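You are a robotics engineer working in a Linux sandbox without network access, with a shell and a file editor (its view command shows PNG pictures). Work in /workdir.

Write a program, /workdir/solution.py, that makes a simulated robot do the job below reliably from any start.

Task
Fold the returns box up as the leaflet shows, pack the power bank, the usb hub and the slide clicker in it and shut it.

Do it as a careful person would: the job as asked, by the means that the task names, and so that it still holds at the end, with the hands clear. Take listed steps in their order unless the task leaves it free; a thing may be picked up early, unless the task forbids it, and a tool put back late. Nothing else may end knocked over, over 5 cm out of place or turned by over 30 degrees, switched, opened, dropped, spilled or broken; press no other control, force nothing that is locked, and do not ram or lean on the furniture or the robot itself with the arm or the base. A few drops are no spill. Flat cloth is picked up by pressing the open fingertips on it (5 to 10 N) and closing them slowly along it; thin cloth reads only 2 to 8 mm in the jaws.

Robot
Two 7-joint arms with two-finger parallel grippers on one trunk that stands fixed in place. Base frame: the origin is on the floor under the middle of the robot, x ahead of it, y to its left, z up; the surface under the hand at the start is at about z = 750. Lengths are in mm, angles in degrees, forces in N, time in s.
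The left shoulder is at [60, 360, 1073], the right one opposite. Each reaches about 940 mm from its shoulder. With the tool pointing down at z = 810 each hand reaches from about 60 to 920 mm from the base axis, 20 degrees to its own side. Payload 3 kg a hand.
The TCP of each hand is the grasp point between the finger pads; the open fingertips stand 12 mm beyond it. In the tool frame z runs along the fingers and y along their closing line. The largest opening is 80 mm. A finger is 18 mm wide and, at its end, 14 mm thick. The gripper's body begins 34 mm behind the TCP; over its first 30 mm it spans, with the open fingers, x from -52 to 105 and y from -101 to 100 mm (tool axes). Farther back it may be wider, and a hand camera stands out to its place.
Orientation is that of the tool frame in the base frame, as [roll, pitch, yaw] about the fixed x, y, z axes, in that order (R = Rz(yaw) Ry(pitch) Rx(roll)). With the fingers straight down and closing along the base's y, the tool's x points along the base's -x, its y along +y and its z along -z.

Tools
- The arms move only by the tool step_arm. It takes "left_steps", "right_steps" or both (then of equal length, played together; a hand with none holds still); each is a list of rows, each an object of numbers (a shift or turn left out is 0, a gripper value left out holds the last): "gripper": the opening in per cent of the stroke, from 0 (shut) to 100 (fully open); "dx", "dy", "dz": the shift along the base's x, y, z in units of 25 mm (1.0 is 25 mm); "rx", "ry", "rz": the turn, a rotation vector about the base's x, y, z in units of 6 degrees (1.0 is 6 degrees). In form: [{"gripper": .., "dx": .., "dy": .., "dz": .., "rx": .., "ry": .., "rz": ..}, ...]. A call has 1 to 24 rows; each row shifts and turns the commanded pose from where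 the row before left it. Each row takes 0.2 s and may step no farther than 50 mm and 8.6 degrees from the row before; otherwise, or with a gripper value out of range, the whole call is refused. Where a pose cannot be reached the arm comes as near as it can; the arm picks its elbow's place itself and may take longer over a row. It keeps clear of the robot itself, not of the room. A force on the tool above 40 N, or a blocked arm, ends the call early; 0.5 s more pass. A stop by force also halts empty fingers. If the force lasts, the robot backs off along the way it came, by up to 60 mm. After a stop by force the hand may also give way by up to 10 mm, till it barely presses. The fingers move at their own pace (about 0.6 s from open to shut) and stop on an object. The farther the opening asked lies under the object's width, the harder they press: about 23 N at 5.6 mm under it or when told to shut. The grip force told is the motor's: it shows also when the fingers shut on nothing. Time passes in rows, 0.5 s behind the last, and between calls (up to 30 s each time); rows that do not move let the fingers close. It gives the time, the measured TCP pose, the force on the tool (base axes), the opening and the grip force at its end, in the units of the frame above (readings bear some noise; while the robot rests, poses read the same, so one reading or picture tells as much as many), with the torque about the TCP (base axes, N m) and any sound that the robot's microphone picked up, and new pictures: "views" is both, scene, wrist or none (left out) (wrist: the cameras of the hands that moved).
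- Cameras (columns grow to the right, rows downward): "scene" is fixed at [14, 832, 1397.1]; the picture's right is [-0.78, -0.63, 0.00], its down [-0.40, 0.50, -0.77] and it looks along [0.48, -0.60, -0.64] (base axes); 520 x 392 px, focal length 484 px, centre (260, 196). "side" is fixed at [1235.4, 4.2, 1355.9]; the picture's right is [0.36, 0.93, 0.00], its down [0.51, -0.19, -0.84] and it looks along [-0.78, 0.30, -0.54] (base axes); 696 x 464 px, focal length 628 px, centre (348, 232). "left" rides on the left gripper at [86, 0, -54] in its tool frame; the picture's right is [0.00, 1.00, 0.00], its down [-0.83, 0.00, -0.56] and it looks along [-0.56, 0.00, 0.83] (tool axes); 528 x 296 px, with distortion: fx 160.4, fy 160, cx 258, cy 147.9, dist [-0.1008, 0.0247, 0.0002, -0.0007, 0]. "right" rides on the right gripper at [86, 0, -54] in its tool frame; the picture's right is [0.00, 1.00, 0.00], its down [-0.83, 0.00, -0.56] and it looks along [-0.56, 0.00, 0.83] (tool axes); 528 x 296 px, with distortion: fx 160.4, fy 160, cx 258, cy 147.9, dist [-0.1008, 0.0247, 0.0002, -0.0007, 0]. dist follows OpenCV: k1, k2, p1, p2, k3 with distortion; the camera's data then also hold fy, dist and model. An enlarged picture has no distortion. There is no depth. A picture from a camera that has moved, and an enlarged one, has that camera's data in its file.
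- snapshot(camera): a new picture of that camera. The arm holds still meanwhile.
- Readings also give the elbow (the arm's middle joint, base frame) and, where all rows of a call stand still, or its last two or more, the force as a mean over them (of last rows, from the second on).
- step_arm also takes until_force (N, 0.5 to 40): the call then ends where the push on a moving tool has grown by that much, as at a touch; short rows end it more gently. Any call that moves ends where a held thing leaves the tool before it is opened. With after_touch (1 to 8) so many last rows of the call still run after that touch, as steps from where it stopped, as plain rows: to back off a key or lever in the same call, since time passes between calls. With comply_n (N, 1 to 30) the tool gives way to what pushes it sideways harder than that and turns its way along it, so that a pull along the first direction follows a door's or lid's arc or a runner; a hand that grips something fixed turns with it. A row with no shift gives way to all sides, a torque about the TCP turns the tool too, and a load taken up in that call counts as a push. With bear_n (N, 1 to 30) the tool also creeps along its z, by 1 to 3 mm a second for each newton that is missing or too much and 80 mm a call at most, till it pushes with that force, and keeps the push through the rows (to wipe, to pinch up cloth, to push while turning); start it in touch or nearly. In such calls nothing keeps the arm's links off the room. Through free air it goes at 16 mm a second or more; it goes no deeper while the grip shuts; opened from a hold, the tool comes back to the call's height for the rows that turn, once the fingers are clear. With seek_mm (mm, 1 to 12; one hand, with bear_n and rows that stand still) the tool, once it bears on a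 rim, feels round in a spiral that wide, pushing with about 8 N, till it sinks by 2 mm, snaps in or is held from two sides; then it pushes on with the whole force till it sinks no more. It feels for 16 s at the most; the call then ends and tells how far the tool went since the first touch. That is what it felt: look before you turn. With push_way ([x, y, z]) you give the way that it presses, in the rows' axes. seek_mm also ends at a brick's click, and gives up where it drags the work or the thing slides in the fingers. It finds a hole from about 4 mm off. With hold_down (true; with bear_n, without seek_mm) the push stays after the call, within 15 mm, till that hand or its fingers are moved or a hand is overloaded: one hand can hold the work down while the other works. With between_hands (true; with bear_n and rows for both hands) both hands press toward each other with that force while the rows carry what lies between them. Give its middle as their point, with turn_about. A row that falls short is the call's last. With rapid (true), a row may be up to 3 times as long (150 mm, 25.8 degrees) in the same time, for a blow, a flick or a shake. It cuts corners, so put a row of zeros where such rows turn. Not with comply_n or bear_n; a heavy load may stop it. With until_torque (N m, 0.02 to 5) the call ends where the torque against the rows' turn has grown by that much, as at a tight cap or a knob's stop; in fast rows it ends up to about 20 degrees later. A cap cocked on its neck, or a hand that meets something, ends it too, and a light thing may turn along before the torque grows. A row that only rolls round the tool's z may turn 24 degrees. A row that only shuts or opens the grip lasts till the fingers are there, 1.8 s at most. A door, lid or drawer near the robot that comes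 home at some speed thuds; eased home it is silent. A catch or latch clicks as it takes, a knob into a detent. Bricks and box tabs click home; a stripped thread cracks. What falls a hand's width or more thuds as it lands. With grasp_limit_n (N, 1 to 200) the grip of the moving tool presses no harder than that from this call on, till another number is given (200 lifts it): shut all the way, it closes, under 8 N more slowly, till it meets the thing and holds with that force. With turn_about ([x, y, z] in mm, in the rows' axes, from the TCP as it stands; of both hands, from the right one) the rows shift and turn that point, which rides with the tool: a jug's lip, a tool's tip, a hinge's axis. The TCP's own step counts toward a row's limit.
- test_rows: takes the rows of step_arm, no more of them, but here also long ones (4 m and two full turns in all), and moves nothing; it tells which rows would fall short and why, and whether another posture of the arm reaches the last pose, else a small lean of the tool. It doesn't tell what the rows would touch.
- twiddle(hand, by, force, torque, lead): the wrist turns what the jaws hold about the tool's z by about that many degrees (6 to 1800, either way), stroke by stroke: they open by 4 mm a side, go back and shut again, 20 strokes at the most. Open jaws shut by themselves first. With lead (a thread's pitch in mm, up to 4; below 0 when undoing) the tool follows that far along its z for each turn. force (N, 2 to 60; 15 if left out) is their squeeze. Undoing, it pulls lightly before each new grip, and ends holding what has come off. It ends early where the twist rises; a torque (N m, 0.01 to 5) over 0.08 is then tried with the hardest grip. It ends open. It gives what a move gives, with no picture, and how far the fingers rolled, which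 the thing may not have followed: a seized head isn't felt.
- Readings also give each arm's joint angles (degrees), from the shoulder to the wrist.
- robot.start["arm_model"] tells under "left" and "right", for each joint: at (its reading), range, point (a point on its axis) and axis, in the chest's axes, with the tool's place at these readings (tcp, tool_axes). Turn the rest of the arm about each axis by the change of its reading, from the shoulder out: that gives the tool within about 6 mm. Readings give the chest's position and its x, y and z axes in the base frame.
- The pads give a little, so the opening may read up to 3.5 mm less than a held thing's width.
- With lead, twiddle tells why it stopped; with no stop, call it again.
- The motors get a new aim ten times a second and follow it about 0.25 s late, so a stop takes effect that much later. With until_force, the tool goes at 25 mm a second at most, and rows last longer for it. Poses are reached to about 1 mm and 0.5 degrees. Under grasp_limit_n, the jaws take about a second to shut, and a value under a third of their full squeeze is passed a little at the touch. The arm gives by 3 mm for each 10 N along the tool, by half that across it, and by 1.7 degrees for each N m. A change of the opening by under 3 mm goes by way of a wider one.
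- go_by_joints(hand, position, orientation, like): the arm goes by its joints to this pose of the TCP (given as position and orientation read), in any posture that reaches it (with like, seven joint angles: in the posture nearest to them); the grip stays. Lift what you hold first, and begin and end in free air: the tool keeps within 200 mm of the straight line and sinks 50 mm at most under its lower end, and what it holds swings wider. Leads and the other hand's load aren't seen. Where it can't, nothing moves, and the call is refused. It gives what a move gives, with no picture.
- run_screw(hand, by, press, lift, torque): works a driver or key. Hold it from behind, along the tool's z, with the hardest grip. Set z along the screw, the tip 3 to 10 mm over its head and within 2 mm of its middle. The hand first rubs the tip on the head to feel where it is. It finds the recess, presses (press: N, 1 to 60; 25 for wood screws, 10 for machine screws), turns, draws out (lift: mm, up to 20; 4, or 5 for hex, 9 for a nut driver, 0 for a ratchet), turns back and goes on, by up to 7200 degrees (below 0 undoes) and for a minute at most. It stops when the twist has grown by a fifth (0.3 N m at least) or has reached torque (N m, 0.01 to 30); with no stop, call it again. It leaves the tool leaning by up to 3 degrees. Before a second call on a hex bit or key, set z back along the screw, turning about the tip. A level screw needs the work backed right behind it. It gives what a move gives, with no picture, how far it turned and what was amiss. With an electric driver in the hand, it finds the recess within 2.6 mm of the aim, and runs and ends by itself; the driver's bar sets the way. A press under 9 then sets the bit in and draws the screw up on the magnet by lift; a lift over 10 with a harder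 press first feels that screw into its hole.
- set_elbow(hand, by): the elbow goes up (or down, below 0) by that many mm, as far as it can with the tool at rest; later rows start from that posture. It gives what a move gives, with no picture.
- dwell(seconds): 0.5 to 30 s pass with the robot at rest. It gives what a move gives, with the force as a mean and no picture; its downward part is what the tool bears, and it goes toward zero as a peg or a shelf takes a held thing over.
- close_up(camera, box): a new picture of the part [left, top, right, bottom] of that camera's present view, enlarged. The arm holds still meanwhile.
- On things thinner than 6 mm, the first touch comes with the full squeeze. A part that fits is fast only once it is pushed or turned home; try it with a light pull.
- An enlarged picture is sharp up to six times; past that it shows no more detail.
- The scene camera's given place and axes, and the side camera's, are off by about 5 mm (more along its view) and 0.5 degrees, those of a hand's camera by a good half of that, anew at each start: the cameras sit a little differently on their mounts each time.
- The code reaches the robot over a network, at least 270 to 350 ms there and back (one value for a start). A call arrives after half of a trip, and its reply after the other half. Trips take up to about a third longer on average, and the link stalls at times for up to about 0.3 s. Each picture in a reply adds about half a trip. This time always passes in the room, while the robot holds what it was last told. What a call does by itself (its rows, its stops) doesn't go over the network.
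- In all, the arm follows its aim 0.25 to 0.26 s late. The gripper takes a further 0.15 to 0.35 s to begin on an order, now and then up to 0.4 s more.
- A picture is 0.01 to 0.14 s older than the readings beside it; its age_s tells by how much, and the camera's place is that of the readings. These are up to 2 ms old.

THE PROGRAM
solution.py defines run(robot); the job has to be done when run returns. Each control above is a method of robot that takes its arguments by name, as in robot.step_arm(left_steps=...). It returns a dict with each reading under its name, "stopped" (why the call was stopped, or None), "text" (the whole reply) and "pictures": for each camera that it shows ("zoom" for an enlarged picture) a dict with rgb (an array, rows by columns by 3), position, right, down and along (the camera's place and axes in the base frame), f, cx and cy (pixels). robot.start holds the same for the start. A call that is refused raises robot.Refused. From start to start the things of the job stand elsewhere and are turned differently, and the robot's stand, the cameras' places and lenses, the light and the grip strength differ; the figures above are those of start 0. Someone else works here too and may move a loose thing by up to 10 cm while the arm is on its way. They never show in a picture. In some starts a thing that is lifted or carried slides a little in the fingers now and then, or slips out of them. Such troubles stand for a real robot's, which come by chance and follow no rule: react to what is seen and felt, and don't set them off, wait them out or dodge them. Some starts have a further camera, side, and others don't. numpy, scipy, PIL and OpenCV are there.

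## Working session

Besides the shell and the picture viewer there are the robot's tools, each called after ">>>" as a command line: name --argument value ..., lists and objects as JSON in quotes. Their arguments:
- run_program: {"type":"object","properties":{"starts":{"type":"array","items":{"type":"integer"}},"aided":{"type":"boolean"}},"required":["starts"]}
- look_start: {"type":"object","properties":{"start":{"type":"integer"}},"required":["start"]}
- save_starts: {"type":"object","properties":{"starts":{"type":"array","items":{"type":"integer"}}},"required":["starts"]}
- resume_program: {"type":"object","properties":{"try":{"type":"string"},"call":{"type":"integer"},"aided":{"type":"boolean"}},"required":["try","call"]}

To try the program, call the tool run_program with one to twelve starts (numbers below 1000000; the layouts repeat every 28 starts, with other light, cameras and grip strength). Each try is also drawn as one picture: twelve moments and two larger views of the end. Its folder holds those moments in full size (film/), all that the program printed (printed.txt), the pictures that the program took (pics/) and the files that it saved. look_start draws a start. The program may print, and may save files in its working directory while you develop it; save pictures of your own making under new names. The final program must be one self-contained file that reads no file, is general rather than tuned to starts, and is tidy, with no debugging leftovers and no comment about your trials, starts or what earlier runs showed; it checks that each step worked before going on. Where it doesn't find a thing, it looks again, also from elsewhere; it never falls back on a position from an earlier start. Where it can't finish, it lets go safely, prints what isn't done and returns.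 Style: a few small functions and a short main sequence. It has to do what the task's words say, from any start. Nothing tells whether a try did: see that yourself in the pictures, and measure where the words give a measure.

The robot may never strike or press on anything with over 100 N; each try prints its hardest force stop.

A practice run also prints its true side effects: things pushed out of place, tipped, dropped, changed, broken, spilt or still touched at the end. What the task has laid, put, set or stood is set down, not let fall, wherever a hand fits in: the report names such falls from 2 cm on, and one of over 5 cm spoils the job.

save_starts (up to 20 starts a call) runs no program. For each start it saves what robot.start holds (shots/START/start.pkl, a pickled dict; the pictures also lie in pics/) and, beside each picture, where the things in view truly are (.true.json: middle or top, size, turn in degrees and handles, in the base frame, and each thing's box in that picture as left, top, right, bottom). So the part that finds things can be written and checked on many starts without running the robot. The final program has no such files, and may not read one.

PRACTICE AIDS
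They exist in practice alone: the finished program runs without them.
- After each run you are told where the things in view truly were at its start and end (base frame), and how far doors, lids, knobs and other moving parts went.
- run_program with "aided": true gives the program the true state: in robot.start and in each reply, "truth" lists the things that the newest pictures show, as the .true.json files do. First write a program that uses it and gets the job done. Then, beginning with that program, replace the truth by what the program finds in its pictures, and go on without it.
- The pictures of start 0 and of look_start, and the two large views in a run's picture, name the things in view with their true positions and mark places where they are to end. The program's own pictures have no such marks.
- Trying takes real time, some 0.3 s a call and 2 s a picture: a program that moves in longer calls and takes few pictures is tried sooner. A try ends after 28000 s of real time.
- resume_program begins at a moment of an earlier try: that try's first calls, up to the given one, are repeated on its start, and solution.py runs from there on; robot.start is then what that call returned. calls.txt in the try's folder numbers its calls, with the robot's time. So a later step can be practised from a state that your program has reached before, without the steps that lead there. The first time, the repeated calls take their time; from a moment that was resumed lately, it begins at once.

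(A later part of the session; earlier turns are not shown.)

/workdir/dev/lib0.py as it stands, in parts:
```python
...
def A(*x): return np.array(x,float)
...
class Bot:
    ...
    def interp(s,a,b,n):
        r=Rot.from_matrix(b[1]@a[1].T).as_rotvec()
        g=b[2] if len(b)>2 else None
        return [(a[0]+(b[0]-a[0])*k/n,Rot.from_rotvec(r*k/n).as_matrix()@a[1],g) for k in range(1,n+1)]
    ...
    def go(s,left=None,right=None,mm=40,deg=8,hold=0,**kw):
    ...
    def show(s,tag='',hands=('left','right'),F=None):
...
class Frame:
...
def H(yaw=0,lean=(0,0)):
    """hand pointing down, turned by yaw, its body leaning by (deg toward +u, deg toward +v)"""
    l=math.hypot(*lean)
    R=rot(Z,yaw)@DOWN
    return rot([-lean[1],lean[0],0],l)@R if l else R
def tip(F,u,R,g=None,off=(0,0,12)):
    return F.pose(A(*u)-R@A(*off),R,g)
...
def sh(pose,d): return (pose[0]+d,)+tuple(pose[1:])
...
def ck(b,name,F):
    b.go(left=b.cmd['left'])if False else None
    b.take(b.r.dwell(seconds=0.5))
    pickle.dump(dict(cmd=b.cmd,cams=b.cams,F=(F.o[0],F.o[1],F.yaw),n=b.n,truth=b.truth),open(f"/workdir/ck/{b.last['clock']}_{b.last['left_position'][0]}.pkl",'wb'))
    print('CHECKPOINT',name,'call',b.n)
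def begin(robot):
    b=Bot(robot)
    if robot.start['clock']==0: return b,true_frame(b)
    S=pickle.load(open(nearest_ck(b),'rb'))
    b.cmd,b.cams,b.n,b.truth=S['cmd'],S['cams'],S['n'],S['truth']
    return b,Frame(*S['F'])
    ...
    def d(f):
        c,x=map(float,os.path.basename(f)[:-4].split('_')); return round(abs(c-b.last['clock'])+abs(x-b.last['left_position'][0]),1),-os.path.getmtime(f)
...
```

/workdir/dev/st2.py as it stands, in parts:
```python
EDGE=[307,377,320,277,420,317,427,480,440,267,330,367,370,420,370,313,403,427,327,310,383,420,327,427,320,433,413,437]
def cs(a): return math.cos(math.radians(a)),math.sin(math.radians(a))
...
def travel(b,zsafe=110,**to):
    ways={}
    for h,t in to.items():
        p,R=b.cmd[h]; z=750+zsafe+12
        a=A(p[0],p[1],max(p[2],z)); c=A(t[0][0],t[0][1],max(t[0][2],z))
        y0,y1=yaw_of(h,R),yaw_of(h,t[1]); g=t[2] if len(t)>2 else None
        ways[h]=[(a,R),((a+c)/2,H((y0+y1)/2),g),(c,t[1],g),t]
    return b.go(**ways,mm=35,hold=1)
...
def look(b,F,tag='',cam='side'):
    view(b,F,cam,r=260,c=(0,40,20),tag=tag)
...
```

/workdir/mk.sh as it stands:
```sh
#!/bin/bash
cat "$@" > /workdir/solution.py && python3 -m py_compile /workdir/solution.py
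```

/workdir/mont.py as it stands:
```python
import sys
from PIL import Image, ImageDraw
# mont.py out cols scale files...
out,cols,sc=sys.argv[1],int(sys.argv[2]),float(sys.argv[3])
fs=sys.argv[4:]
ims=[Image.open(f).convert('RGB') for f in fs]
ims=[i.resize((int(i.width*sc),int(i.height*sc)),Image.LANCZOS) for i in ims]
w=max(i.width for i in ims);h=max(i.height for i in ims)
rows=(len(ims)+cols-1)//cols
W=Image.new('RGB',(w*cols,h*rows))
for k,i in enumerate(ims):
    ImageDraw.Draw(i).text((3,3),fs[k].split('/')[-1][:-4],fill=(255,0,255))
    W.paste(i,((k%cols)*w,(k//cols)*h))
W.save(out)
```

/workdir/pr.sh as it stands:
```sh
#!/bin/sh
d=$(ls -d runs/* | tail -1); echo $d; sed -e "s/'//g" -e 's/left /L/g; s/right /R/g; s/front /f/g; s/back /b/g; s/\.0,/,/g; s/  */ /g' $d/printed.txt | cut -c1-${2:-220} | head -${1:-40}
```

```bash
cd /workdir; cat dev/lib0.py; cat dev/st2.py; cat dev/e16.py
```

```text
import numpy as np, pickle, math, cv2
from scipy.spatial.transform import Rotation as Rot
np.set_printoptions(precision=1, suppress=True, linewidth=200)
def A(*x): return np.array(x,float)
def unit(v):
    v=np.asarray(v,float); return v/np.linalg.norm(v)
def rot(axis,deg): return Rot.from_rotvec(unit(axis)*np.radians(deg)).as_matrix()
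X,Y,Z=np.eye(3)
DOWN=np.diag([-1.,1,-1])
def tool(z,y):
    z=unit(z); y=unit(np.asarray(y,float)-np.dot(y,z)*z); return np.column_stack([np.cross(y,z),y,z])
class Bot:
    def __init__(s,robot):
        s.r=robot; s.last=robot.start; s.cmd={}; s.truth={}; s.n=0; s.cams=dict(robot.start.get('pictures') or {})
        s.take(robot.start)
        for h in('left','right'): s.sync(h)
    def take(s,r):
        if r is not s.r.start: s.n+=1
        s.clock=r.get('clock')
        if 'left_position' in r: s.last=r
        for t in r.get('truth') or []: s.truth[t['name'].replace('returns box ','')]=t
        return r
    def pos(s,h): return np.array(s.last[h+'_position'],float)
    def ori(s,h): return Rot.from_euler('xyz',s.last[h+'_orientation'],degrees=True).as_matrix()
    def force(s,h): return np.array(s.last[h+'_wrist_force'],float)
    def sync(s,h): s.cmd[h]=(s.pos(h),s.ori(h))
    def rows(s,h,way):
        p,R=s.cmd[h]; out=[]
        for w in way:
            q,S=w[0],w[1]
            d=(q-p)/25; r=np.degrees(Rot.from_matrix(S@R.T).as_rotvec())/6
            row=dict(dx=d[0],dy=d[1],dz=d[2],rx=r[0],ry=r[1],rz=r[2])
            if len(w)>2 and w[2] is not None: row['gripper']=min(100,max(0,w[2]/0.8))
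            out.append({k:float(v) for k,v in row.items()}); p,R=q,S
        return out
    def interp(s,a,b,n):
        r=Rot.from_matrix(b[1]@a[1].T).as_rotvec()
        g=b[2] if len(b)>2 else None
        return [(a[0]+(b[0]-a[0])*k/n,Rot.from_rotvec(r*k/n).as_matrix()@a[1],g) for k in range(1,n+1)]
    def count(s,a,b,mm,deg):
        return max(1,math.ceil(np.linalg.norm(b[0]-a[0])/mm),math.ceil(np.degrees(Rot.from_matrix(b[1]@a[1].T).magnitude())/deg))
    def go(s,left=None,right=None,mm=40,deg=8,hold=0,**kw):
        ways={h:([w] if isinstance(w,tuple) else list(w)) for h,w in(('left',left),('right',right)) if w is not None}
        n=max(len(w) for w in ways.values())
        cur={h:s.cmd[h] for h in ways}; full={h:[] for h in ways}
        for k in range(n):
            nx={h:w[min(k,len(w)-1)] for h,w in ways.items()}
            m=max(s.count(cur[h],nx[h],mm,deg) for h in ways)
            for h in ways: full[h]+=s.interp(cur[h],nx[h],m)
            cur=nx
        for h in ways: full[h]+=[full[h][-1]]*hold
        N=len(next(iter(full.values())))
        views=kw.pop('views',None)
        for i in range(0,N,24):
            a={h+'_steps':s.rows(h,full[h][i:i+24]) for h in ways}
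            if views and i+24>=N: a['views']=views
            r=s.take(s.r.step_arm(**a,**kw))
            for h in ways: s.cmd[h]=full[h][i:i+24][-1][:2]
            if r['stopped'] or 'out of reach' in r['text']:
                if 'as much as was asked' not in r['text']: print('STOPPED',r['stopped'],[l for l in r['text'].split('\n') if 'reach' in l])
                for h in ways: s.sync(h)
                break
        return r
    def show(s,tag='',hands=('left','right'),F=None):
        o=[]
        for h in hands:
            p,f,e=s.pos(h),s.force(h),s.pos(h)-s.cmd[h][0]
            if F is not None: p,f,e=F.loc(p),F.R.T@f,F.R.T@e
            o.append(f"{h[0]} p{p} e{e} f{f} o{s.last[h+'_opening']} g{s.last[h+'_grasp_force']}")
        extra=[l for l in s.last['text'].split('\n') if not l.startswith(('left_','right_','chest','clock','left joints','right joints'))]
        extra=[l[:150] for l in extra if not l.startswith(('stopped in','stops so far'))]
        print(tag,s.last['clock'],' | '.join(o),extra or '')
    def snap(s,cam):
        r=s.take(s.r.snapshot(camera=cam)); s.fresh=r.get('truth'); return r['pictures'][cam]
    def zoom(s,cam,box):
        r=s.take(s.r.close_up(camera=cam,box=[int(v) for v in box])); s.fresh=r.get('truth'); return r['pictures']['zoom']
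    def angles(s,tag=''):
        print(tag,{t['name'][12:]:t['now'] for t in s.fresh or [] if 'now' in t and abs(t['now'])>0.4}, [(t['centre'],t['yaw'],t['tilt']) for t in s.fresh or [] if t['name']=='returns box'])
class Frame:
    def __init__(s,x,y,yaw,z=750.): s.o=A(x,y,z); s.yaw=yaw; s.R=rot(Z,yaw)
    def p(s,*u): return s.o+s.R@np.array(u,float).reshape(3)
    def loc(s,p): return (np.asarray(p)-s.o)@s.R
    def pose(s,u,R,g=None): return (s.p(u),s.R@R,g)
def project(pic,P):
    d=np.atleast_2d(P)-pic['position']
    z=d@pic['along']; x=d@pic['right']/z; y=d@pic['down']/z
    if 'dist' in pic:
        k1,k2,p1,p2,k3=pic['dist']; r2=x*x+y*y; g=1+r2*(k1+r2*(k2+r2*k3))
        x,y=x*g+2*p1*x*y+p2*(r2+2*x*x),y*g+p1*(r2+2*y*y)+2*p2*x*y
    return np.stack([pic['cx']+pic['f']*x,pic['cy']+pic.get('fy',pic['f'])*y],-1)
def true_frame(b):
    T=b.truth; c=A(*T['returns box']['centre'][:2])
    if 'lid' in T and abs(T['lid']['now'])<2 and abs(T['back wall']['now'])<2:
        d=A(*T['lid']['centre'][:2])-c; yaw=np.degrees(np.arctan2(d[1],d[0]))-90
    else: yaw=T['returns box']['yaw']
    return Frame(c[0],c[1],yaw)

def view(b,F,cam='scene',c=(0,0,20),r=170,tag=''):
    pic=b.cams[cam]
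    q=project(pic,F.p(c))[0]; w=r*pic['f']/np.linalg.norm(F.p(c)-pic['position']); H,W=pic['rgb'].shape[:2]; h=w*H/W
    x0=min(max(0,q[0]-w),W-2*w); y0=min(max(0,q[1]-h),H-2*h)
    z=b.zoom(cam,[x0,y0,x0+2*w,y0+2*h]); b.angles(tag); return z
def H(yaw=0,lean=(0,0)):
    """hand pointing down, turned by yaw, its body leaning by (deg toward +u, deg toward +v)"""
    l=math.hypot(*lean)
    R=rot(Z,yaw)@DOWN
    return rot([-lean[1],lean[0],0],l)@R if l else R
def tip(F,u,R,g=None,off=(0,0,12)):
    return F.pose(A(*u)-R@A(*off),R,g)
def press(b,h,F,u,R,g=0,n=12):
    b.go(**{h:tip(F,(u[0],u[1],u[2]+10),R,g)})
    b.go(**{h:[(b.cmd[h][0],b.cmd[h][1])]*4},bear_n=n,hold_down=True); b.sync(h)
def settle(b,h,pose,tol=0.35,n=4):
    """bring the measured position to the pose; returns the command offset"""
    for k in range(n):
        e=pose[0]-b.pos(h)
        if np.abs(e).max()<tol: break
        b.go(**{h:(b.cmd[h][0]+0.8*e,pose[1])},hold=1)
    return b.cmd[h][0]-pose[0]
def sh(pose,d): return (pose[0]+d,)+tuple(pose[1:])
def press(b,h,F,u,R,g=None,n=12):
    low=np.abs(R[2,0])*9+np.abs(R[2,1])*14
    b.go(**{h:tip(F,(u[0],u[1],u[2]+low+5),R,g)},mm=15)
    b.go(**{h:tip(F,(u[0],u[1],u[2]+low-3),R,g)},mm=1.2)
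    b.go(**{h:[(b.cmd[h][0],b.cmd[h][1])]*3},bear_n=n,hold_down=True); b.sync(h)

def ck(b,name,F):
    b.go(left=b.cmd['left'])if False else None
    b.take(b.r.dwell(seconds=0.5))
    pickle.dump(dict(cmd=b.cmd,cams=b.cams,F=(F.o[0],F.o[1],F.yaw),n=b.n,truth=b.truth),open(f"/workdir/ck/{b.last['clock']}_{b.last['left_position'][0]}.pkl",'wb'))
    print('CHECKPOINT',name,'call',b.n)
def begin(robot):
    b=Bot(robot)
    if robot.start['clock']==0: return b,true_frame(b)
    S=pickle.load(open(nearest_ck(b),'rb'))
    b.cmd,b.cams,b.n,b.truth=S['cmd'],S['cams'],S['n'],S['truth']
    return b,Frame(*S['F'])
def nearest_ck(b):
    import glob,os
    fs=glob.glob('/workdir/ck/*.pkl')
    def d(f):
        c,x=map(float,os.path.basename(f)[:-4].split('_')); return round(abs(c-b.last['clock'])+abs(x-b.last['left_position'][0]),1),-os.path.getmtime(f)
    f=min(fs,key=d); print('resume',f,b.last['clock'],b.last['left_position'][0]); return f
EDGE=[307,377,320,277,420,317,427,480,440,267,330,367,370,420,370,313,403,427,327,310,383,420,327,427,320,433,413,437]
def cs(a): return math.cos(math.radians(a)),math.sin(math.radians(a))
def yaw_of(h,R):
    zt=R[:,2]; ax=np.cross(zt,-Z); n=np.linalg.norm(ax)
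    U=Rot.from_rotvec(ax/n*math.asin(min(1,n))).as_matrix()@R if n>1e-6 else R
    y=math.degrees(math.atan2(-U[1,0],-U[0,0]))
    lo=-260 if h=='left' else -100
    return (y-lo)%360+lo
def travel(b,zsafe=110,**to):
    ways={}
    for h,t in to.items():
        p,R=b.cmd[h]; z=750+zsafe+12
        a=A(p[0],p[1],max(p[2],z)); c=A(t[0][0],t[0][1],max(t[0][2],z))
        y0,y1=yaw_of(h,R),yaw_of(h,t[1]); g=t[2] if len(t)>2 else None
        ways[h]=[(a,R),((a+c)/2,H((y0+y1)/2),g),(c,t[1],g),t]
    return b.go(**ways,mm=35,hold=1)
def home(b,*hands):
    travel(b,**{h:(A(400,480 if h=='left' else -250,950),H(-60 if h=='left' else 60)) for h in hands})
def look(b,F,tag='',cam='side'):
    view(b,F,cam,r=260,c=(0,40,20),tag=tag)
def corner(R,g=0):
    C=np.array([[x,y,12.] for x in(-9,9) for y in(-14-g/2,14+g/2)])@R.T
    return C[C[:,2]<C[:,2].min()+.5].mean(0)
def hold(b,F,h,u,v,yaw,lean=(0,0),depth=7):
    R=H(yaw,lean); P=lambda z:F.pose(A(u,v,z)-corner(R),R,0)
    travel(b,**{h:P(9)}); b.go(**{h:P(3-depth)},mm=1.5,hold=2); b.show('hold',[h],F=F)
def between(F,G,t):
    o=F.o+(G.o-F.o)*t; return Frame(o[0],o[1],F.yaw+(G.yaw-F.yaw)*t)
def drag(b,F,G,depth=4):
    spots={'left':((0,190),H(-90)),'right':((-30,-150),H(90))}
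    P=lambda K,z:{h:tip(K,(*u,z),R,0) for h,(u,R) in spots.items()}
    travel(b,**P(F,9)); b.go(**P(F,3-depth),mm=1.5,hold=2); b.show('press',F=F)
    n=int(max(np.linalg.norm(P(F,0)[h][0]-P(G,0)[h][0]) for h in spots)/1.8)+2
    for i in range(0,n,24):
        ps=[P(between(F,G,k/n),3-depth) for k in range(i+1,min(n,i+24)+1)]
        r=b.go(**{h:[p[h] for p in ps] for h in spots}); b.show('drag',F=G)
        if r['stopped']: break
    b.go(**{h:sh(b.cmd[h],20*Z) for h in spots},mm=5)
def sweep(F,s,v,a,lean,deep,bite=0,yaw=None,g=70,hinge=101.6,L=51.4):
    """pose of the x-face that holds side s at angle a"""
    c,sn=cs(a); e,n,f=A(c,sn),A(sn,-c),A(*cs(lean)[::-1])
    T=L*e+1.5*n-deep*(f if a<90-lean else e)-bite*e
    yaw=(-180 if s>0 else 0) if yaw is None else yaw
    R=H(yaw,(s*lean,0)); side=np.sign(R[0,0])*-s
    return tip(F,(s*(hinge+T[0]),v,1.5+T[1]),R,g,off=(9*side,0,12))
def grip_wall(b,F,h,s,v,lean=0,z=25):
    R=H(-90 if h=='left' else 90,(0,lean))
    travel(b,zsafe=80,**{h:tip(F,(s*101.6,v,z),R,44)})
    b.go(**{h:[tip(F,(s*101.6,v,z),R,g) for g in(30,20,10,0)]},hold=3); b.show('grip',[h],F=F)
def let_go(b,h,g=40):
    b.go(**{h:(*b.cmd[h][:2],g)},hold=2)
def dwell(b,t): b.take(b.r.dwell(seconds=t))
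def page_turn(b,F,top=40):
    hold(b,F,'left',128,40,-180,(0,0),depth=8)
    S=lambda a,bite=0,lean=25: sweep(F,-1,-10,a,lean,14,bite,hinge=-101.6,L=254.6)
    travel(b,right=S(0,-10))
    b.go(right=S(0,1),mm=2,hold=1)
    b.go(right=[S(a,2) for a in [1,2,3,4.5]+list(range(6,top+1,2))],hold=5); b.show('page',F=F)
    b.go(right=[S(a,2) for a in range(top-3,0,-3)]+[S(0,1),S(0,-10)])
def fold_side(b,F,h,s,v,a0,deep,top=140):
    S=lambda a,bite=0: sweep(F,s,v,a,25,min(14,deep+(a-a0)/5),bite,yaw=0)
    travel(b,**{h:S(a0,-10)})
    b.go(**{h:S(a0,1)},mm=2,hold=1); b.show('bite',[h],F=F)
    b.go(**{h:[S(a,max(0,2-(a-a0)/15)) for a in np.arange(a0+3,90,4)]},hold=1); b.show('90',[h],F=F)
    b.go(**{h:[S(a) for a in np.linspace(92,top,11)]},hold=10); b.show('top',[h],F=F)
    b.go(**{h:[S(a) for a in np.linspace(top,62,10)]})
def fold_ear(b,F,h,s,e,top=150):
    R=H(-90 if h=='left' else 90); z=30
    def P(a,g=80,r=38):
        c,sn=cs(a); w=1.5+7*abs(c)+9*abs(sn)
        u=101.6-r*sn+w*c; v=73.2+r*c+w*sn
        return tip(F,(s*(u+7+g/2),e*v,z),R,g)
    start=P(0); start=sh(start,F.R@A(s*24,0,0))
    travel(b,zsafe=75,**{h:start})
    way=[P(a) for a in range(0,121,10)]
    l=45
    def Q(g): return tip(F,(s*(103.1-g/2),e*(73.2-l+9),z),R,g)
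    ge=2+1.6+l*math.tan(math.radians(180-top))
    way+=[P(130,70),Q(56),Q(48),Q(40),Q(32),Q(ge)]
    b.go(**{h:way},hold=4); b.show('ear',[h],F=F); b.zoom(h,[130,60,400,210]); b.angles()
    b.go(**{h:[Q(40),Q(56),P(130,70),P(120),P(100),P(80),P(65)]},mm=12)
    b.go(**{h:sh(b.cmd[h],40*Z)},mm=12)
def hold(b,F,h,u,v,yaw,lean=(0,0),depth=7,g=0):
    R=H(yaw,lean); P=lambda z:F.pose(A(u,v,z)-corner(R,g),R,g)
    travel(b,**{h:P(9)}); b.go(**{h:P(3-depth)},mm=1.5,hold=2); b.show('hold',[h],F=F)
def twist_ear(b,F,h,s,e,top=147,r=47,z=33):
    y0=-90 if h=='left' else 90
    def P(a,g):
        c,sn=cs(a); return tip(F,(s*(101.6-r*sn),e*(73.2+r*c),z),H(y0+s*e*a),g)
    travel(b,zsafe=80,**{h:P(0,50)})
    b.go(**{h:[P(0,g) for g in(38,26,16,8,0)]},hold=2); b.show('grip',[h],F=F)
    b.go(**{h:[P(a,0) for a in np.linspace(0,top,21)[1:]]},hold=4); b.show('ear',[h],F=F)
    b.go(**{h:[P(a,0) for a in np.linspace(top,84,9)[1:]]+[P(84,30)]*3+[sh(P(84,30),45*Z)]},mm=15)
def turned(F,pose,axis,point,deg):
    R=rot(F.R@A(*axis),deg); c=F.p(point)
    return (c+R@(pose[0]-c),R@pose[1])+tuple(pose[2:])
def grip_wall(b,F,h,s,v,lean=0,z=25):
    R=H(-90 if h=='left' else 90,(0,lean))
    travel(b,zsafe=80,**{h:tip(F,(s*101.6,v,z),R,50)})
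    b.go(**{h:[tip(F,(s*101.6,v,z),R,g) for g in(38,26,16,8,0)]},hold=2); b.show('grip',[h],F=F)
    return tip(F,(s*101.6,v,z),R,0)
def raise_front(b,F,tilt=9,lean=15):
    W=grip_wall(b,F,'left',1,30,lean=12)
    Wt=lambda t: turned(F,W,(-1,0,0),(0,76.5,1.5),t)
    b.go(left=[Wt(t) for t in np.linspace(0,tilt,5)],hold=1); look(b,F,'pitched')
    R=H(90,(0,-lean)); L=107.5
    def S(a,bite=0,deep=14):
        c,sn=cs(a); e,n,f=A(c,sn),A(sn,-c),A(*cs(lean)[::-1])
        T=L*e+1.5*n-deep*(f if a<90-lean else e)-bite*e
        return tip(F,(35,-76.5-T[0],1.5+T[1]),R,80,off=(-9,0,12))
    a0=14
    travel(b,right=S(a0,-12)); b.go(right=S(a0,2.5),mm=2,hold=1); b.show('bite',F=F)
    ts=np.linspace(tilt,0,7)
    b.go(left=[Wt(t) for t in ts],right=[S(a0+(tilt-t)*.8,2.5) for t in ts],hold=1); b.show('flat',F=F); look(b,F)
    b.go(right=[S(a,max(0,2.5-(a-21)/15)) for a in np.linspace(24,92,20)],hold=3); b.show('up',F=F); look(b,F)
    b.go(right=[S(a) for a in np.linspace(90,45,8)]+[S(45,-15)]); look(b,F)
    let_go(b,'left',50)
def roll_pose(F,beta,g,r=35,u=0):
    half=(beta+90)/2; d=lambda a: A(-cs(a)[0],cs(a)[1])
    h3=A(-76.5,52.6)+6.8*d(half); c=h3+r*d(beta)+1.5*d(beta-90)
    pad=c[0]-14*np.clip((195-beta)/30,0,1)
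    if g is None: g=pad+78
    return tip(F,(u,pad-g/2,c[1]),H(0),max(g,0))
def roll_front(b,F):
    def U(a,back=0):
        c,sn=cs(a); return tip(F,(0,-76.5-107.5*c-1.5*sn-18-30-back,1.5+107.5*sn-15),H(0),60)
    travel(b,zsafe=120,right=U(46,8))
    b.go(right=[U(a) for a in np.linspace(46,86,9)]+[roll_pose(F,90,60)],hold=1); b.show('90',F=F); look(b,F)
    for b0,b1 in((90,130),(130,180)):
        b.go(right=[roll_pose(F,x,60) for x in np.arange(b0+5,b1+1,5)],hold=1); b.show(str(b1),F=F); look(b,F)
    b.go(right=[roll_pose(F,x,g) for x,g in((187,60),(195,60),(202,58),(208,52),(213,46),(218,40))],hold=2); b.show('218',F=F); look(b,F)
    b.go(right=[roll_pose(F,x,None) for x in np.arange(224,261,6)],hold=2); b.show('260',F=F); look(b,F)
    p=roll_pose(F,270,None); b.go(right=[p,p[:2]+(0,)],hold=4); b.show('pinch',F=F); look(b,F)
    b.go(right=p[:2]+(40,),hold=3); look(b,F)
def page_turn(b,F,top=42):
    hold(b,F,'left',128,40,-180,(8,0),depth=8)
    S=lambda a,bite=0,lean=25: sweep(F,-1,-10,a,lean,14,bite,hinge=-101.6,L=254.6)
    travel(b,right=S(0,-10))
    b.go(right=S(0,1),mm=2,hold=1)
    b.go(right=[S(a,2) for a in [1,2,3,4.5]+list(range(6,top+1,2))]); dwell(b,8); b.show('page',F=F)
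    b.go(right=[S(a,2) for a in np.linspace(top,21,7)])
    b.go(right=[S(a,0) for a in np.linspace(19,0,8)]+[S(0,-10)],left=[sh(b.cmd['left'],z*Z) for z in(5,10,15,20,25,30,35,40,45)])
def fold_side(b,F,h,s,v,a0,deep,lean0,top=155,yaw=0):
    lean=lambda a: np.interp(a,[a0,45,100,150],[lean0,25,25,10])
    S=lambda a,bite=0: sweep(F,s,v,a,lean(a),min(14,deep+(a-a0)/5),bite,yaw=yaw)
    travel(b,**{h:S(a0,-10)})
    b.go(**{h:S(a0,2)},mm=2,hold=1); b.show('bite',[h],F=F)
    b.go(**{h:[S(a,max(0,2-(a-a0)/15)) for a in np.arange(a0+3,90,4)]+[S(a) for a in np.linspace(92,top,14)]}); dwell(b,25); b.show('top',[h],F=F)
    b.go(**{h:[S(a) for a in np.linspace(top,72,12)]})
def fold_side(b,F,h,s,v,a0,deep,lean0,top=151,yaw=0):
    lean=lambda a: np.interp(a,[a0,45,100,150],[lean0,25,25,10])
    S=lambda a,bite=0: sweep(F,s,v,a,lean(a),min(14,deep+(a-a0)/5),bite,yaw=yaw)
    travel(b,**{h:S(a0,-10)})
    b.go(**{h:S(a0,1)},mm=2,hold=1); b.show('bite',[h],F=F)
    b.go(**{h:[S(a,max(0,1-(a-a0)/15)) for a in np.arange(a0+3,90,4)]+[S(a) for a in np.linspace(92,top+4,14)]},hold=1)
    a=top+4
    for k in range(3):
        short=(b.pos(h)[2]-S(top)[0][2])/.57
        if short<1: break
        a+=min(6,short*1.2); b.go(**{h:S(a)},mm=2,hold=1)
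    dwell(b,25); b.show(f'top {a:.0f}',[h],F=F)
    b.go(**{h:[S(a) for a in np.linspace(top,76,12)]})
def twist_ear(b,F,h,s,e,top=151,r=50,z=29,a0=-15):
    y0=-90 if h=='left' else 90
    def P(a,g):
        c,sn=cs(a); return tip(F,(s*(101.6-r*sn),e*(73.2+r*c),z),H(y0+s*e*a),g)
    travel(b,zsafe=80,**{h:P(a0,50)})
    b.go(**{h:[P(a0,g) for g in(38,26,16,8,0)]},hold=2)
    b.go(**{h:[P(a,0) for a in np.linspace(a0,top,23)[1:]]}); dwell(b,20); b.show('ear',[h],F=F)
    b.go(**{h:[P(a,0) for a in np.linspace(top,90,9)[1:]]+[P(90,30)]*3+[sh(P(90,30),45*Z)]},mm=15)
def roll_pose(F,beta,g,u=0):
    r=np.interp(beta,[90,130,180,225],[35,30,24,40])
    half=(beta+90)/2; d=lambda a: A(-cs(a)[0],cs(a)[1])
    h3=A(-76.5,52.6)+6.8*d(half); c=h3+r*d(beta)+1.5*d(beta-90)
    pad=c[0]-14*np.clip((195-beta)/30,0,1)
    if g is None: g=pad+78
    return tip(F,(u,pad-g/2,c[1]),H(0),max(g,0))
def run(robot):
    b,F=begin(robot); edge=EDGE[11]
    page_turn(b,F); look(b,F); F=true_frame(b)
    hold(b,F,'left',60,45,-90,(0,25),g=40,depth=9)
    fold_side(b,F,'right',-1,-10,0,14,25); look(b,F); F=true_frame(b); a0=b.truth['right side']['now']
    home(b,'left')
    hold(b,F,'right',-55,-20,0,(0,-15),g=40,depth=11)
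    fold_side(b,F,'left',1,10,a0,8,10); look(b,F)
    home(b,'left','right'); F=true_frame(b)
    ck(b,'sides',F)
    hold(b,F,'left',20,150,-90,g=80)
    for s in(1,-1): twist_ear(b,F,'right',s,-1)
    home(b,'left','right'); look(b,F); F=true_frame(b)
    hold(b,F,'right',0,-160,90,g=80)
    for s in(1,-1): twist_ear(b,F,'left',s,1)
    home(b,'left','right'); look(b,F); F=true_frame(b)
    ck(b,'ears',F)
    raise_front(b,F); home(b,'left'); look(b,F); F=true_frame(b)
    hold(b,F,'left',0,110,-90,(0,15),g=80,depth=9)
    ck(b,'raised',F)
    roll_front(b,F)
    home(b,'left','right');view(b,F,r=200);look(b,F); F=true_frame(b)
    ck(b,'rolled',F)
```

```bash
cd /workdir; ls runs/038_start11 runs/038_start11/pics | head -70; cat runs/038_start11/calls.txt | sed -n 85,112p | cut -c1-160; ./pr.sh 70 240 | tail -32
```

```text
runs/038_start11:
calls.txt
film
film.png
pics
printed.txt
solution.py

runs/038_start11/pics:
028_zoom.json
028_zoom.png
045_zoom.json
045_zoom.png
063_zoom.json
063_zoom.png
084_zoom.json
084_zoom.png
102_zoom.json
102_zoom.png
108_zoom.json
108_zoom.png
112_zoom.json
112_zoom.png
114_zoom.json
114_zoom.png
116_zoom.json
116_zoom.png
120_zoom.json
120_zoom.png
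126_zoom.json
126_zoom.png
128_zoom.json
128_zoom.png
131_zoom.json
131_zoom.png
133_zoom.json
133_zoom.png
135_zoom.json
135_zoom.png
137_zoom.json
137_zoom.png
139_zoom.json
139_zoom.png
141_zoom.json
141_zoom.png
142_zoom.json
142_zoom.png
85 386.6 s close_up
86 388.7 s step_arm
87 392.6 s step_arm
88 393.0 s close_up
89 396.2 s step_arm
90 399.4 s step_arm
91 400.8 s dwell
92 404.8 s step_arm
93 407.9 s step_arm
94 408.3 s close_up
95 411.1 s step_arm
96 411.5 s close_up
97 414.7 s step_arm
98 415.1 s close_up
99 417.8 s step_arm
100 418.1 s close_up
101 420.9 s step_arm
102 421.3 s close_up
103 423.8 s step_arm
104 424.1 s close_up
105 427.2 s step_arm
106 427.5 s close_up
107 432.6 s step_arm
108 432.9 s close_up
109 433.4 s close_up
110 435.0 s dwell
ear 350.2 l p[-78.8 29.1 47.9] e[-1.4 -0.4 6.9] f[-1.4 6.5 2.2] o2.5 g29.3 
 {Rlid wing: 1, Lbear: 90.9, Rbear: 90.6, Lside: 90.9, Rside: 91.1, Lfear: 86.5} [([492, 205, 752.0], 16, 0)]
CHECKPOINT ears call 73
grip 367.7 l p[101. 29.5 44.1] e[-0.6 -3. 7.4] f[ 0.7 -0. 0.6] o2.8 g29.5 
pitched {Rside: 89.9, Rbear: 90.4, Rfear: 86.3, bwall: 8.2, Rlid wing: 0.9, Lbear: 90.7, Lfear: 86.5, Lside: 90.9} [([492, 205, 763.0], 16, 8)]
bite 376.8 l p[101.3 35.4 50.6] e[-0.3 -3.2 7.4] f[-0.3 0.8 1.8] o2.8 g28.4 | r p[ 32.9 -187.1 21.4] e[-2.1 -0.2 0.2] f[-0.5 -0.3 0.3] o80.1 g0.0 
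flat 379.3 l p[101.1 28.7 44.2] e[-0.5 -3.8 7.5] f[0.7 2. 1.1] o2.8 g29.3 | r p[ 34. -183.9 34.3] e[-1. -0.8 0.5] f[-1.3 -1.7 -2.1] o80.1 g0.1 
 {Rside: 90.5, inner wall: 6.6, Rbear: 90.4, wall top: 7.6, fwall: 14.3, Rfear: 86.3, Lfear: 86.5, Rlid wing: 0.9, Lbear: 90.7} [([492, 205, 752.0], 16, 1)]
STOPPED None [Rhand out of reach, approached as far as the arm can: row 20 (row 20: the arm would meet the other arm; short by 6.0 mm and 0.0 degrees)]
up 384.7 l p[101. 28.6 44.2] e[-0.6 -3.9 7.5] f[-0.2 1.9 1.8] o2.7 g28.6 | r p[ 33.8 -93.8 104. ] e[0. 0. 0.] f[ 0.1 -1.5 -0.8] o80.1 g0.1 [Rhand out of reach, approached as far as the arm can: row 20 (row 20: the arm would meet the other a
 {Rside: 89.7, inner wall: 6.2, Rbear: 90.4, wall top: 7, fwall: 81.9, Rfear: 89.1, Lfear: 89.2, Rlid wing: 0.9, Lbear: 90.7, Lside: 90.2} [([491, 205, 751.0], 16, 0)]
STOPPED None [Rhand out of reach, approached as far as the arm can: row 1 (row 1: the arm would meet the other arm; short by 4.0 mm and 0.0 degrees)]
 {Rside: 89.7, inner wall: 5.9, Rbear: 90.4, wall top: 6.7, fwall: 82.2, Rfear: 89.1, Lfear: 89.2, Rlid wing: 0.9, Lbear: 90.7, Lside: 90.2} [([491, 205, 751.0], 16, 0)]
 {inner wall: 1.3, wall top: 1.3, fwall: 42.6, Rfear: 88.3, Lfear: 86.9, Rside: 89.7, Lside: 90.2} [([474, 267, 752.0], 15, 0)]
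hold 399.4 l p[ -1. 101. 17.2] e[-1. -3.4 9.3] f[-1.3 -1.4 7. ] o79.7 g0.2 
CHECKPOINT raised call 91
90 407.9 l p[ -0.9 101.4 17.2] e[-0.9 -3.1 9.3] f[-0.8 -1.2 7.2] o79.9 g0.2 | r p[ 0.2 -122.3 106.7] e[ 0.2 -0.3 0.3] f[ 0. -1.4 0.6] o59.8 g0.1 
 {inner wall: 3.8, wall top: 4.5, Lbear: 90.5, Rbear: 90.2, fwall: 85.7, Lfear: 89.4, Rfear: 89.3, Lside: 89.9, Rside: 89.7} [([474, 268, 752.0], 15, 0)]
130 411.1 l p[ -0.9 101.5 17.2] e[-0.9 -3. 9.3] f[-0.2 0.1 5.9] o79.9 g0.1 | r p[ -0.2 -98.8 98.9] e[-0.2 1.3 4. ] f[-1.3 -2.8 6.8] o59.7 g0.0 
 {inner wall: 13.2, wall top: 20.5, fwall: 90.5, Lbear: 90.5, Rbear: 90.2, Lfear: 90.1, Rfear: 90.1, Lside: 89.9, Rside: 89.7} [([474, 268, 751.0], 15, 0)]
180 414.7 l p[ -0.9 101.5 17.2] e[-0.9 -3. 9.3] f[-1. 0.1 6.2] o79.9 g0.2 | r p[ 0.4 -84.2 74. ] e[0.4 0.5 3.1] f[-0.9 -0.9 5.1] o59.7 g0.1 
 {wall top: 66.2, inner wall: 12.1, fwall: 90.5, Lbear: 90.5, Rbear: 90.2, Lfear: 90, Rfear: 90.1, Lside: 89.9, Rside: 89.7} [([474, 268, 751.0], 15, 0)]
218 417.8 l p[ -0.8 101.3 17.2] e[-0.8 -3.1 9.3] f[-0.5 -0.4 6.2] o79.9 g0.1 | r p[ 0.5 -58.9 50.4] e[0.5 1. 4.7] f[ 1. -2.1 6.2] o40.0 g0.2 
 {inner wall: 19.4, wall top: 97.7, fwall: 87.9, Rfear: 90, Lfear: 89.6, Lbear: 90.5, Rbear: 90.2, Rside: 90.2, Lside: 90.2} [([474, 268, 751.0], 15, 0)]
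260 420.9 l p[ -0.7 101.8 17.1] e[-0.7 -2.6 9.2] f[-0.3 1.3 6.4] o79.7 g0.2 | r p[ 1.3 -65.9 36.5] e[ 1.3 3.8 10.4] f[ 0.1 -0.5 15.6] o20.5 g15.1 
 {inner wall: 59.6, fwall: 90.3, wall top: 97.5, Rfear: 89.8, Lfear: 89.8, Lbear: 90.5, Rbear: 90.2, Rside: 90.3, Lside: 90.4} [([474, 269, 751.0], 15, 0)]
pinch 423.8 l p[ -0.7 101.8 17.1] e[-0.7 -2.6 9.2] f[0.5 1.1 5.1] o79.7 g0.2 | r p[ 1.2 -67.4 36.8] e[ 1.2 5.7 12.2] f[ 0.5 2.8 18.9] o19.2 g25.3 
 {inner wall: 62.8, fwall: 88.8, wall top: 96.7, Rfear: 89.6, Lfear: 89.6, Lbear: 90.4, Rbear: 90.1, Rside: 90.3, Lside: 90.4} [([474, 269, 751.0], 15, 0)]
 {inner wall: 56.4, fwall: 87.7, wall top: 87.1, Rfear: 89.5, Lfear: 89.5, Lbear: 90.4, Rbear: 90.1, Rside: 90.3, Lside: 90.4} [([474, 269, 751.0], 16, 0)]
 {Rlid wing: 0.9, Rbear: 89.8, Lbear: 90.1, Rside: 90.3, Lside: 90.4, wall top: 56.2, inner wall: 35.7} [([466, 201, 752.0], 18, 0)]
 {Rlid wing: 0.9, Rbear: 89.8, Lbear: 90.1, Rside: 90.3, Lside: 90.4, wall top: 56.2, inner wall: 35.7} [([466, 201, 752.0], 18, 0)]
CHECKPOINT rolled call 110
```

```bash
cd /workdir; python3 mont.py v/m.png 2 1.0 runs/038_start11/pics/{133,135,137,139}_zoom.png; ls v | head -30
```

```text
a.png
b.png
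m.png
scenes0.png
scenes1.png
```

View /workdir/v/m.png

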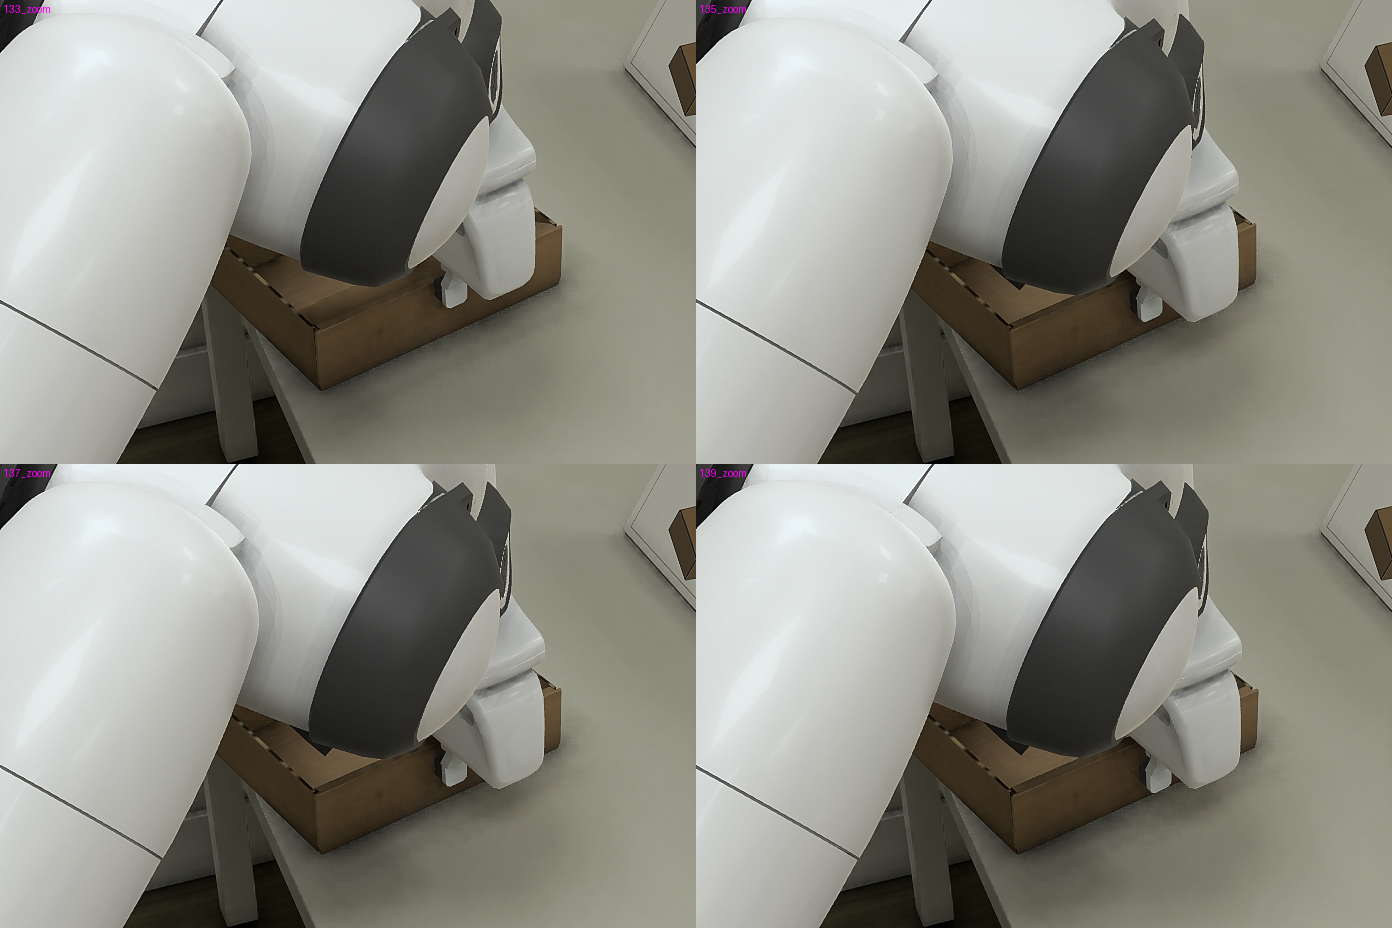

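```bash
cd /workdir; cat >> dev/st2.py <<'EOF'
def roll_pose(F,beta,g,u=0,up=0):
    r=np.interp(beta,[90,130,175,200],[38,36,36,36])
    half=(beta+90)/2; d=lambda a: A(-cs(a)[0],cs(a)[1])
    h3=A(-76.5,52.6)+6.8*d(half); c=h3+r*d(beta)+1.5*d(beta-90)
    pad=c[0]-12*np.clip((190-beta)/40,0,1)
    if g is None: g=pad+78
    return tip(F,(u,pad-g/2,c[1]+up),H(0),max(g,0))
def roll_front(b,F):
    def U(a,back=0):
        c,sn=cs(a); return tip(F,(0,-76.5-107.5*c-1.5*sn-18-30-back,1.5+107.5*sn-15),H(0),60)
    travel(b,zsafe=120,right=U(44,8))
    b.go(right=[U(a) for a in np.linspace(44,86,9)]+[roll_pose(F,x,60) for x in np.arange(90,181,6)],hold=1); b.show('180',['right'],F=F); look(b,F)
    b.go(right=[roll_pose(F,x,g) for x,g in((187,60),(195,60),(202,56),(208,50),(213,44),(218,40))],hold=2); b.show('218',['right'],F=F); look(b,F)
    b.go(right=[roll_pose(F,x,None,up=(x-218)/10) for x in np.arange(224,249,6)],hold=2); b.show('248',['right'],F=F); look(b,F)
    p=roll_pose(F,270,None,up=7); b.go(right=[roll_pose(F,258,None,up=5),p,p[:2]+(0,)],hold=4); b.show('pinch',['right'],F=F); look(b,F)
    p=sh(p,-6*Z); b.go(right=p[:2]+(0,),mm=2,hold=2); b.show('down',['right'],F=F); look(b,F)
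    b.go(right=p[:2]+(40,),hold=3); b.show('open',['right'],F=F); look(b,F)
EOF
cat > dev/e17.py <<'EOF'
def run(robot):
    b,F=begin(robot); edge=EDGE[11]
    roll_front(b,F)
    ck(b,'rolled',F)
EOF
./mk.sh dev/lib0.py dev/st2.py dev/e17.py
```

```text
(no output)
```

>>> resume_program --try "038_start11" --call 91 --aided true

```text
start 11: the program ran to its end; ended at 426 s after 15 calls; force stops 1, the hardest at 40 N; side effects: none; picture: runs/039_start11/film.png
truly, at the start (base frame, mm): returns box middle [575.0, 242.0, 751.0], turned 15.0 degrees; power bank middle [444.0, -135.0, 760.0], turned 85.0 degrees; returns box inside top [575.0, 244.0, 753.0], turned 15.0 degrees; usb hub middle [739.0, -1.0, 759.0], turned -53.0 degrees; slide clicker middle [638.0, -137.0, 760.0], turned 76.0 degrees; returns box left side middle [453.0, 209.0, 751.0], turned to 0.0 degrees (shut 90.0, open 0.0); returns box left back ear middle [426.0, 307.0, 751.0], turned to 0.0 degrees (shut 90.0, open 0.0); returns box back wall middle [548.0, 341.0, 751.0], turned to -0.0 degrees (shut 90.0, open 0.0); returns box left front ear middle [480.0, 110.0, 751.0], turned to -0.0 degrees (shut 90.0, open 0.0); returns box front wall middle [602.0, 144.0, 751.0], turned to -0.0 degrees (shut 90.0, open 0.0); returns box left lid wing middle [409.0, 407.0, 751.0], turned to 0.0 degrees (shut 90.0, open 0.0); returns box wall top middle [610.0, 116.0, 751.0], turned to -0.0 degrees (shut 90.0, open 0.0); returns box lid middle [522.0, 434.0, 751.0], turned to 0.0 degrees (shut 90.0, open 0.0); returns box inner wall middle [617.0, 88.0, 751.0], turned to -0.0 degrees (shut 90.0, open 0.0); returns box right side middle [698.0, 276.0, 751.0], turned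 to 0.0 degrees (shut 90.0, open 0.0); returns box right back ear middle [671.0, 374.0, 751.0], turned to 0.0 degrees (shut 90.0, open 0.0)
truly, at the end (base frame, mm): returns box middle [493.0, 194.0, 752.0], turned 16.0 degrees; power bank middle [444.0, -135.0, 760.0], turned 85.0 degrees; returns box inside top [493.0, 196.0, 753.0], turned 16.0 degrees; usb hub middle [739.0, -1.0, 759.0], turned -53.0 degrees; slide clicker middle [638.0, -137.0, 760.0], turned 76.0 degrees; returns box lid middle [438.0, 386.0, 751.0], turned to 0.0 degrees (shut 90.0, open 0.0); returns box back wall middle [465.0, 292.0, 752.0], turned to -0.0 degrees (shut 90.0, open 0.0); returns box right side middle [591.0, 222.0, 777.0], turned to 89.2 degrees (shut 90.0, open 0.0); returns box right front ear middle [583.0, 144.0, 777.0], turned to 90.2 degrees (shut 90.0, open 0.0); returns box left side middle [392.0, 165.0, 777.0], turned to 81.1 degrees (shut 90.0, open 0.0); returns box left front ear middle [440.0, 103.0, 781.0], turned to 90.2 degrees (shut 90.0, open 0.0); returns box front wall middle [521.0, 96.0, 752.0], turned to 0.7 degrees (shut 90.0, open 0.0); returns box lid flap middle [413.0, 475.0, 752.0], turned to 0.2 degrees (shut 90.0, open 0.0); returns box right lid wing middle [549.0, 421.0, 752.0], turned to 1.1 degrees (shut 90.0, open 0.0); returns box left lid wing middle [325.0, 357.0, 752.0], turned to 0.2 degrees (shut 90.0, open 0.0); returns box right back ear middle [570.0, 321.0, 777.0], turned to -15.1 degrees (shut 90.0, open 0.0)
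truly, parts that move: returns box left side turns from 90 (shut) to 0 (open) degrees: 0 at the start, 0 to 155 on the way, 81.1 at the end; returns box left back ear turns from 90 (shut) to 0 (open) degrees: 0 at the start, -59.6 to 0 on the way, -27.1 at the end; returns box back wall turns from 90 (shut) to 0 (open) degrees: -0 at the start, -0.7 to 12.2 on the way, -0 at the end; returns box left front ear turns from 90 (shut) to 0 (open) degrees: -0 at the start, -57.7 to 151.1 on the way, 90.2 at the end; returns box front wall turns from 90 (shut) to 0 (open) degrees: -0 at the start, -8.5 to 0.7 on the way, 0.7 at the end; returns box left lid wing turns from 90 (shut) to 0 (open) degrees: 0 at the start, 0 to 0.2 on the way, 0.2 at the end; returns box wall top turns from 90 (shut) to 0 (open) degrees: -0 at the start, -4 to 0.4 on the way, -0.2 at the end; returns box lid turns from 90 (shut) to 0 (open) degrees: 0 at the start, -0.1 to 5.4 on the way, 0 at the end
resume /workdir/ck/400.8_446.3.pkl 398.5 445.1
180 409.5 r p[  0.3 -66.6  79.6] e[0.3 2.1 8.7] f[-0.   0.2 -0.6] o59.6 g0.0 
 {'right side': 89.2, 'left side': 81.1, 'right front ear': 90.2, 'right lid wing': 1.1, 'left front ear': 90.2, 'right back ear': -15.1, 'front wall': 0.7} [([493.0, 194.0, 752.0], 16.0, 0)]
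218 412.5 r p[  1.1 -58.6  55. ] e[1.1 2.5 8.4] f[-0.5 -0.2 -0.1] o39.6 g0.1 
 {'right side': 89.2, 'left side': 81.1, 'right front ear': 90.2, 'right lid wing': 1.1, 'left front ear': 90.2, 'front wall': 0.7, 'right back ear': -15.1} [([493.0, 194.0, 752.0], 16.0, 0)]
248 415.3 r p[ -0.1 -64.1  44.7] e[-0.1  2.4  8.6] f[-0.3 -0.2  0.6] o22.9 g0.0 
 {'right side': 89.2, 'left side': 81.1, 'right front ear': 90.2, 'left front ear': 90.2, 'front wall': 0.7, 'right lid wing': 1.1, 'right back ear': -15.1} [([493.0, 194.0, 752.0], 16.0, 0)]
pinch 418.4 r p[  0.1 -70.6  44. ] e[0.1 2.5 8.4] f[0.3 0.1 0.3] o0.2 g23.1 
 {'right side': 89.2, 'right front ear': 90.2, 'left side': 81.1, 'left front ear': 90.2, 'front wall': 0.7, 'right lid wing': 1.1, 'right back ear': -15.1} [([493.0, 194.0, 752.0], 16.0, 0)]
down 420.8 r p[  0.3 -70.7  38. ] e[0.3 2.4 8.4] f[ 0.   0.4 -0.4] o0.2 g22.2 
 {'right side': 89.2, 'right front ear': 90.2, 'left side': 81.1, 'left front ear': 90.2, 'front wall': 0.7, 'right lid wing': 1.1, 'right back ear': -15.1} [([493.0, 194.0, 752.0], 16.0, 0)]
open 423.6 r p[  0.3 -70.7  38. ] e[0.3 2.4 8.4] f[-1.1 -0.2  0. ] o40.0 g0.1 
 {'right side': 89.2, 'right front ear': 90.2, 'left side': 81.1, 'left front ear': 90.2, 'front wall': 0.7, 'right lid wing': 1.1, 'right back ear': -15.1} [([493.0, 194.0, 752.0], 16.0, 0)]
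CHECKPOINT rolled call 106
```

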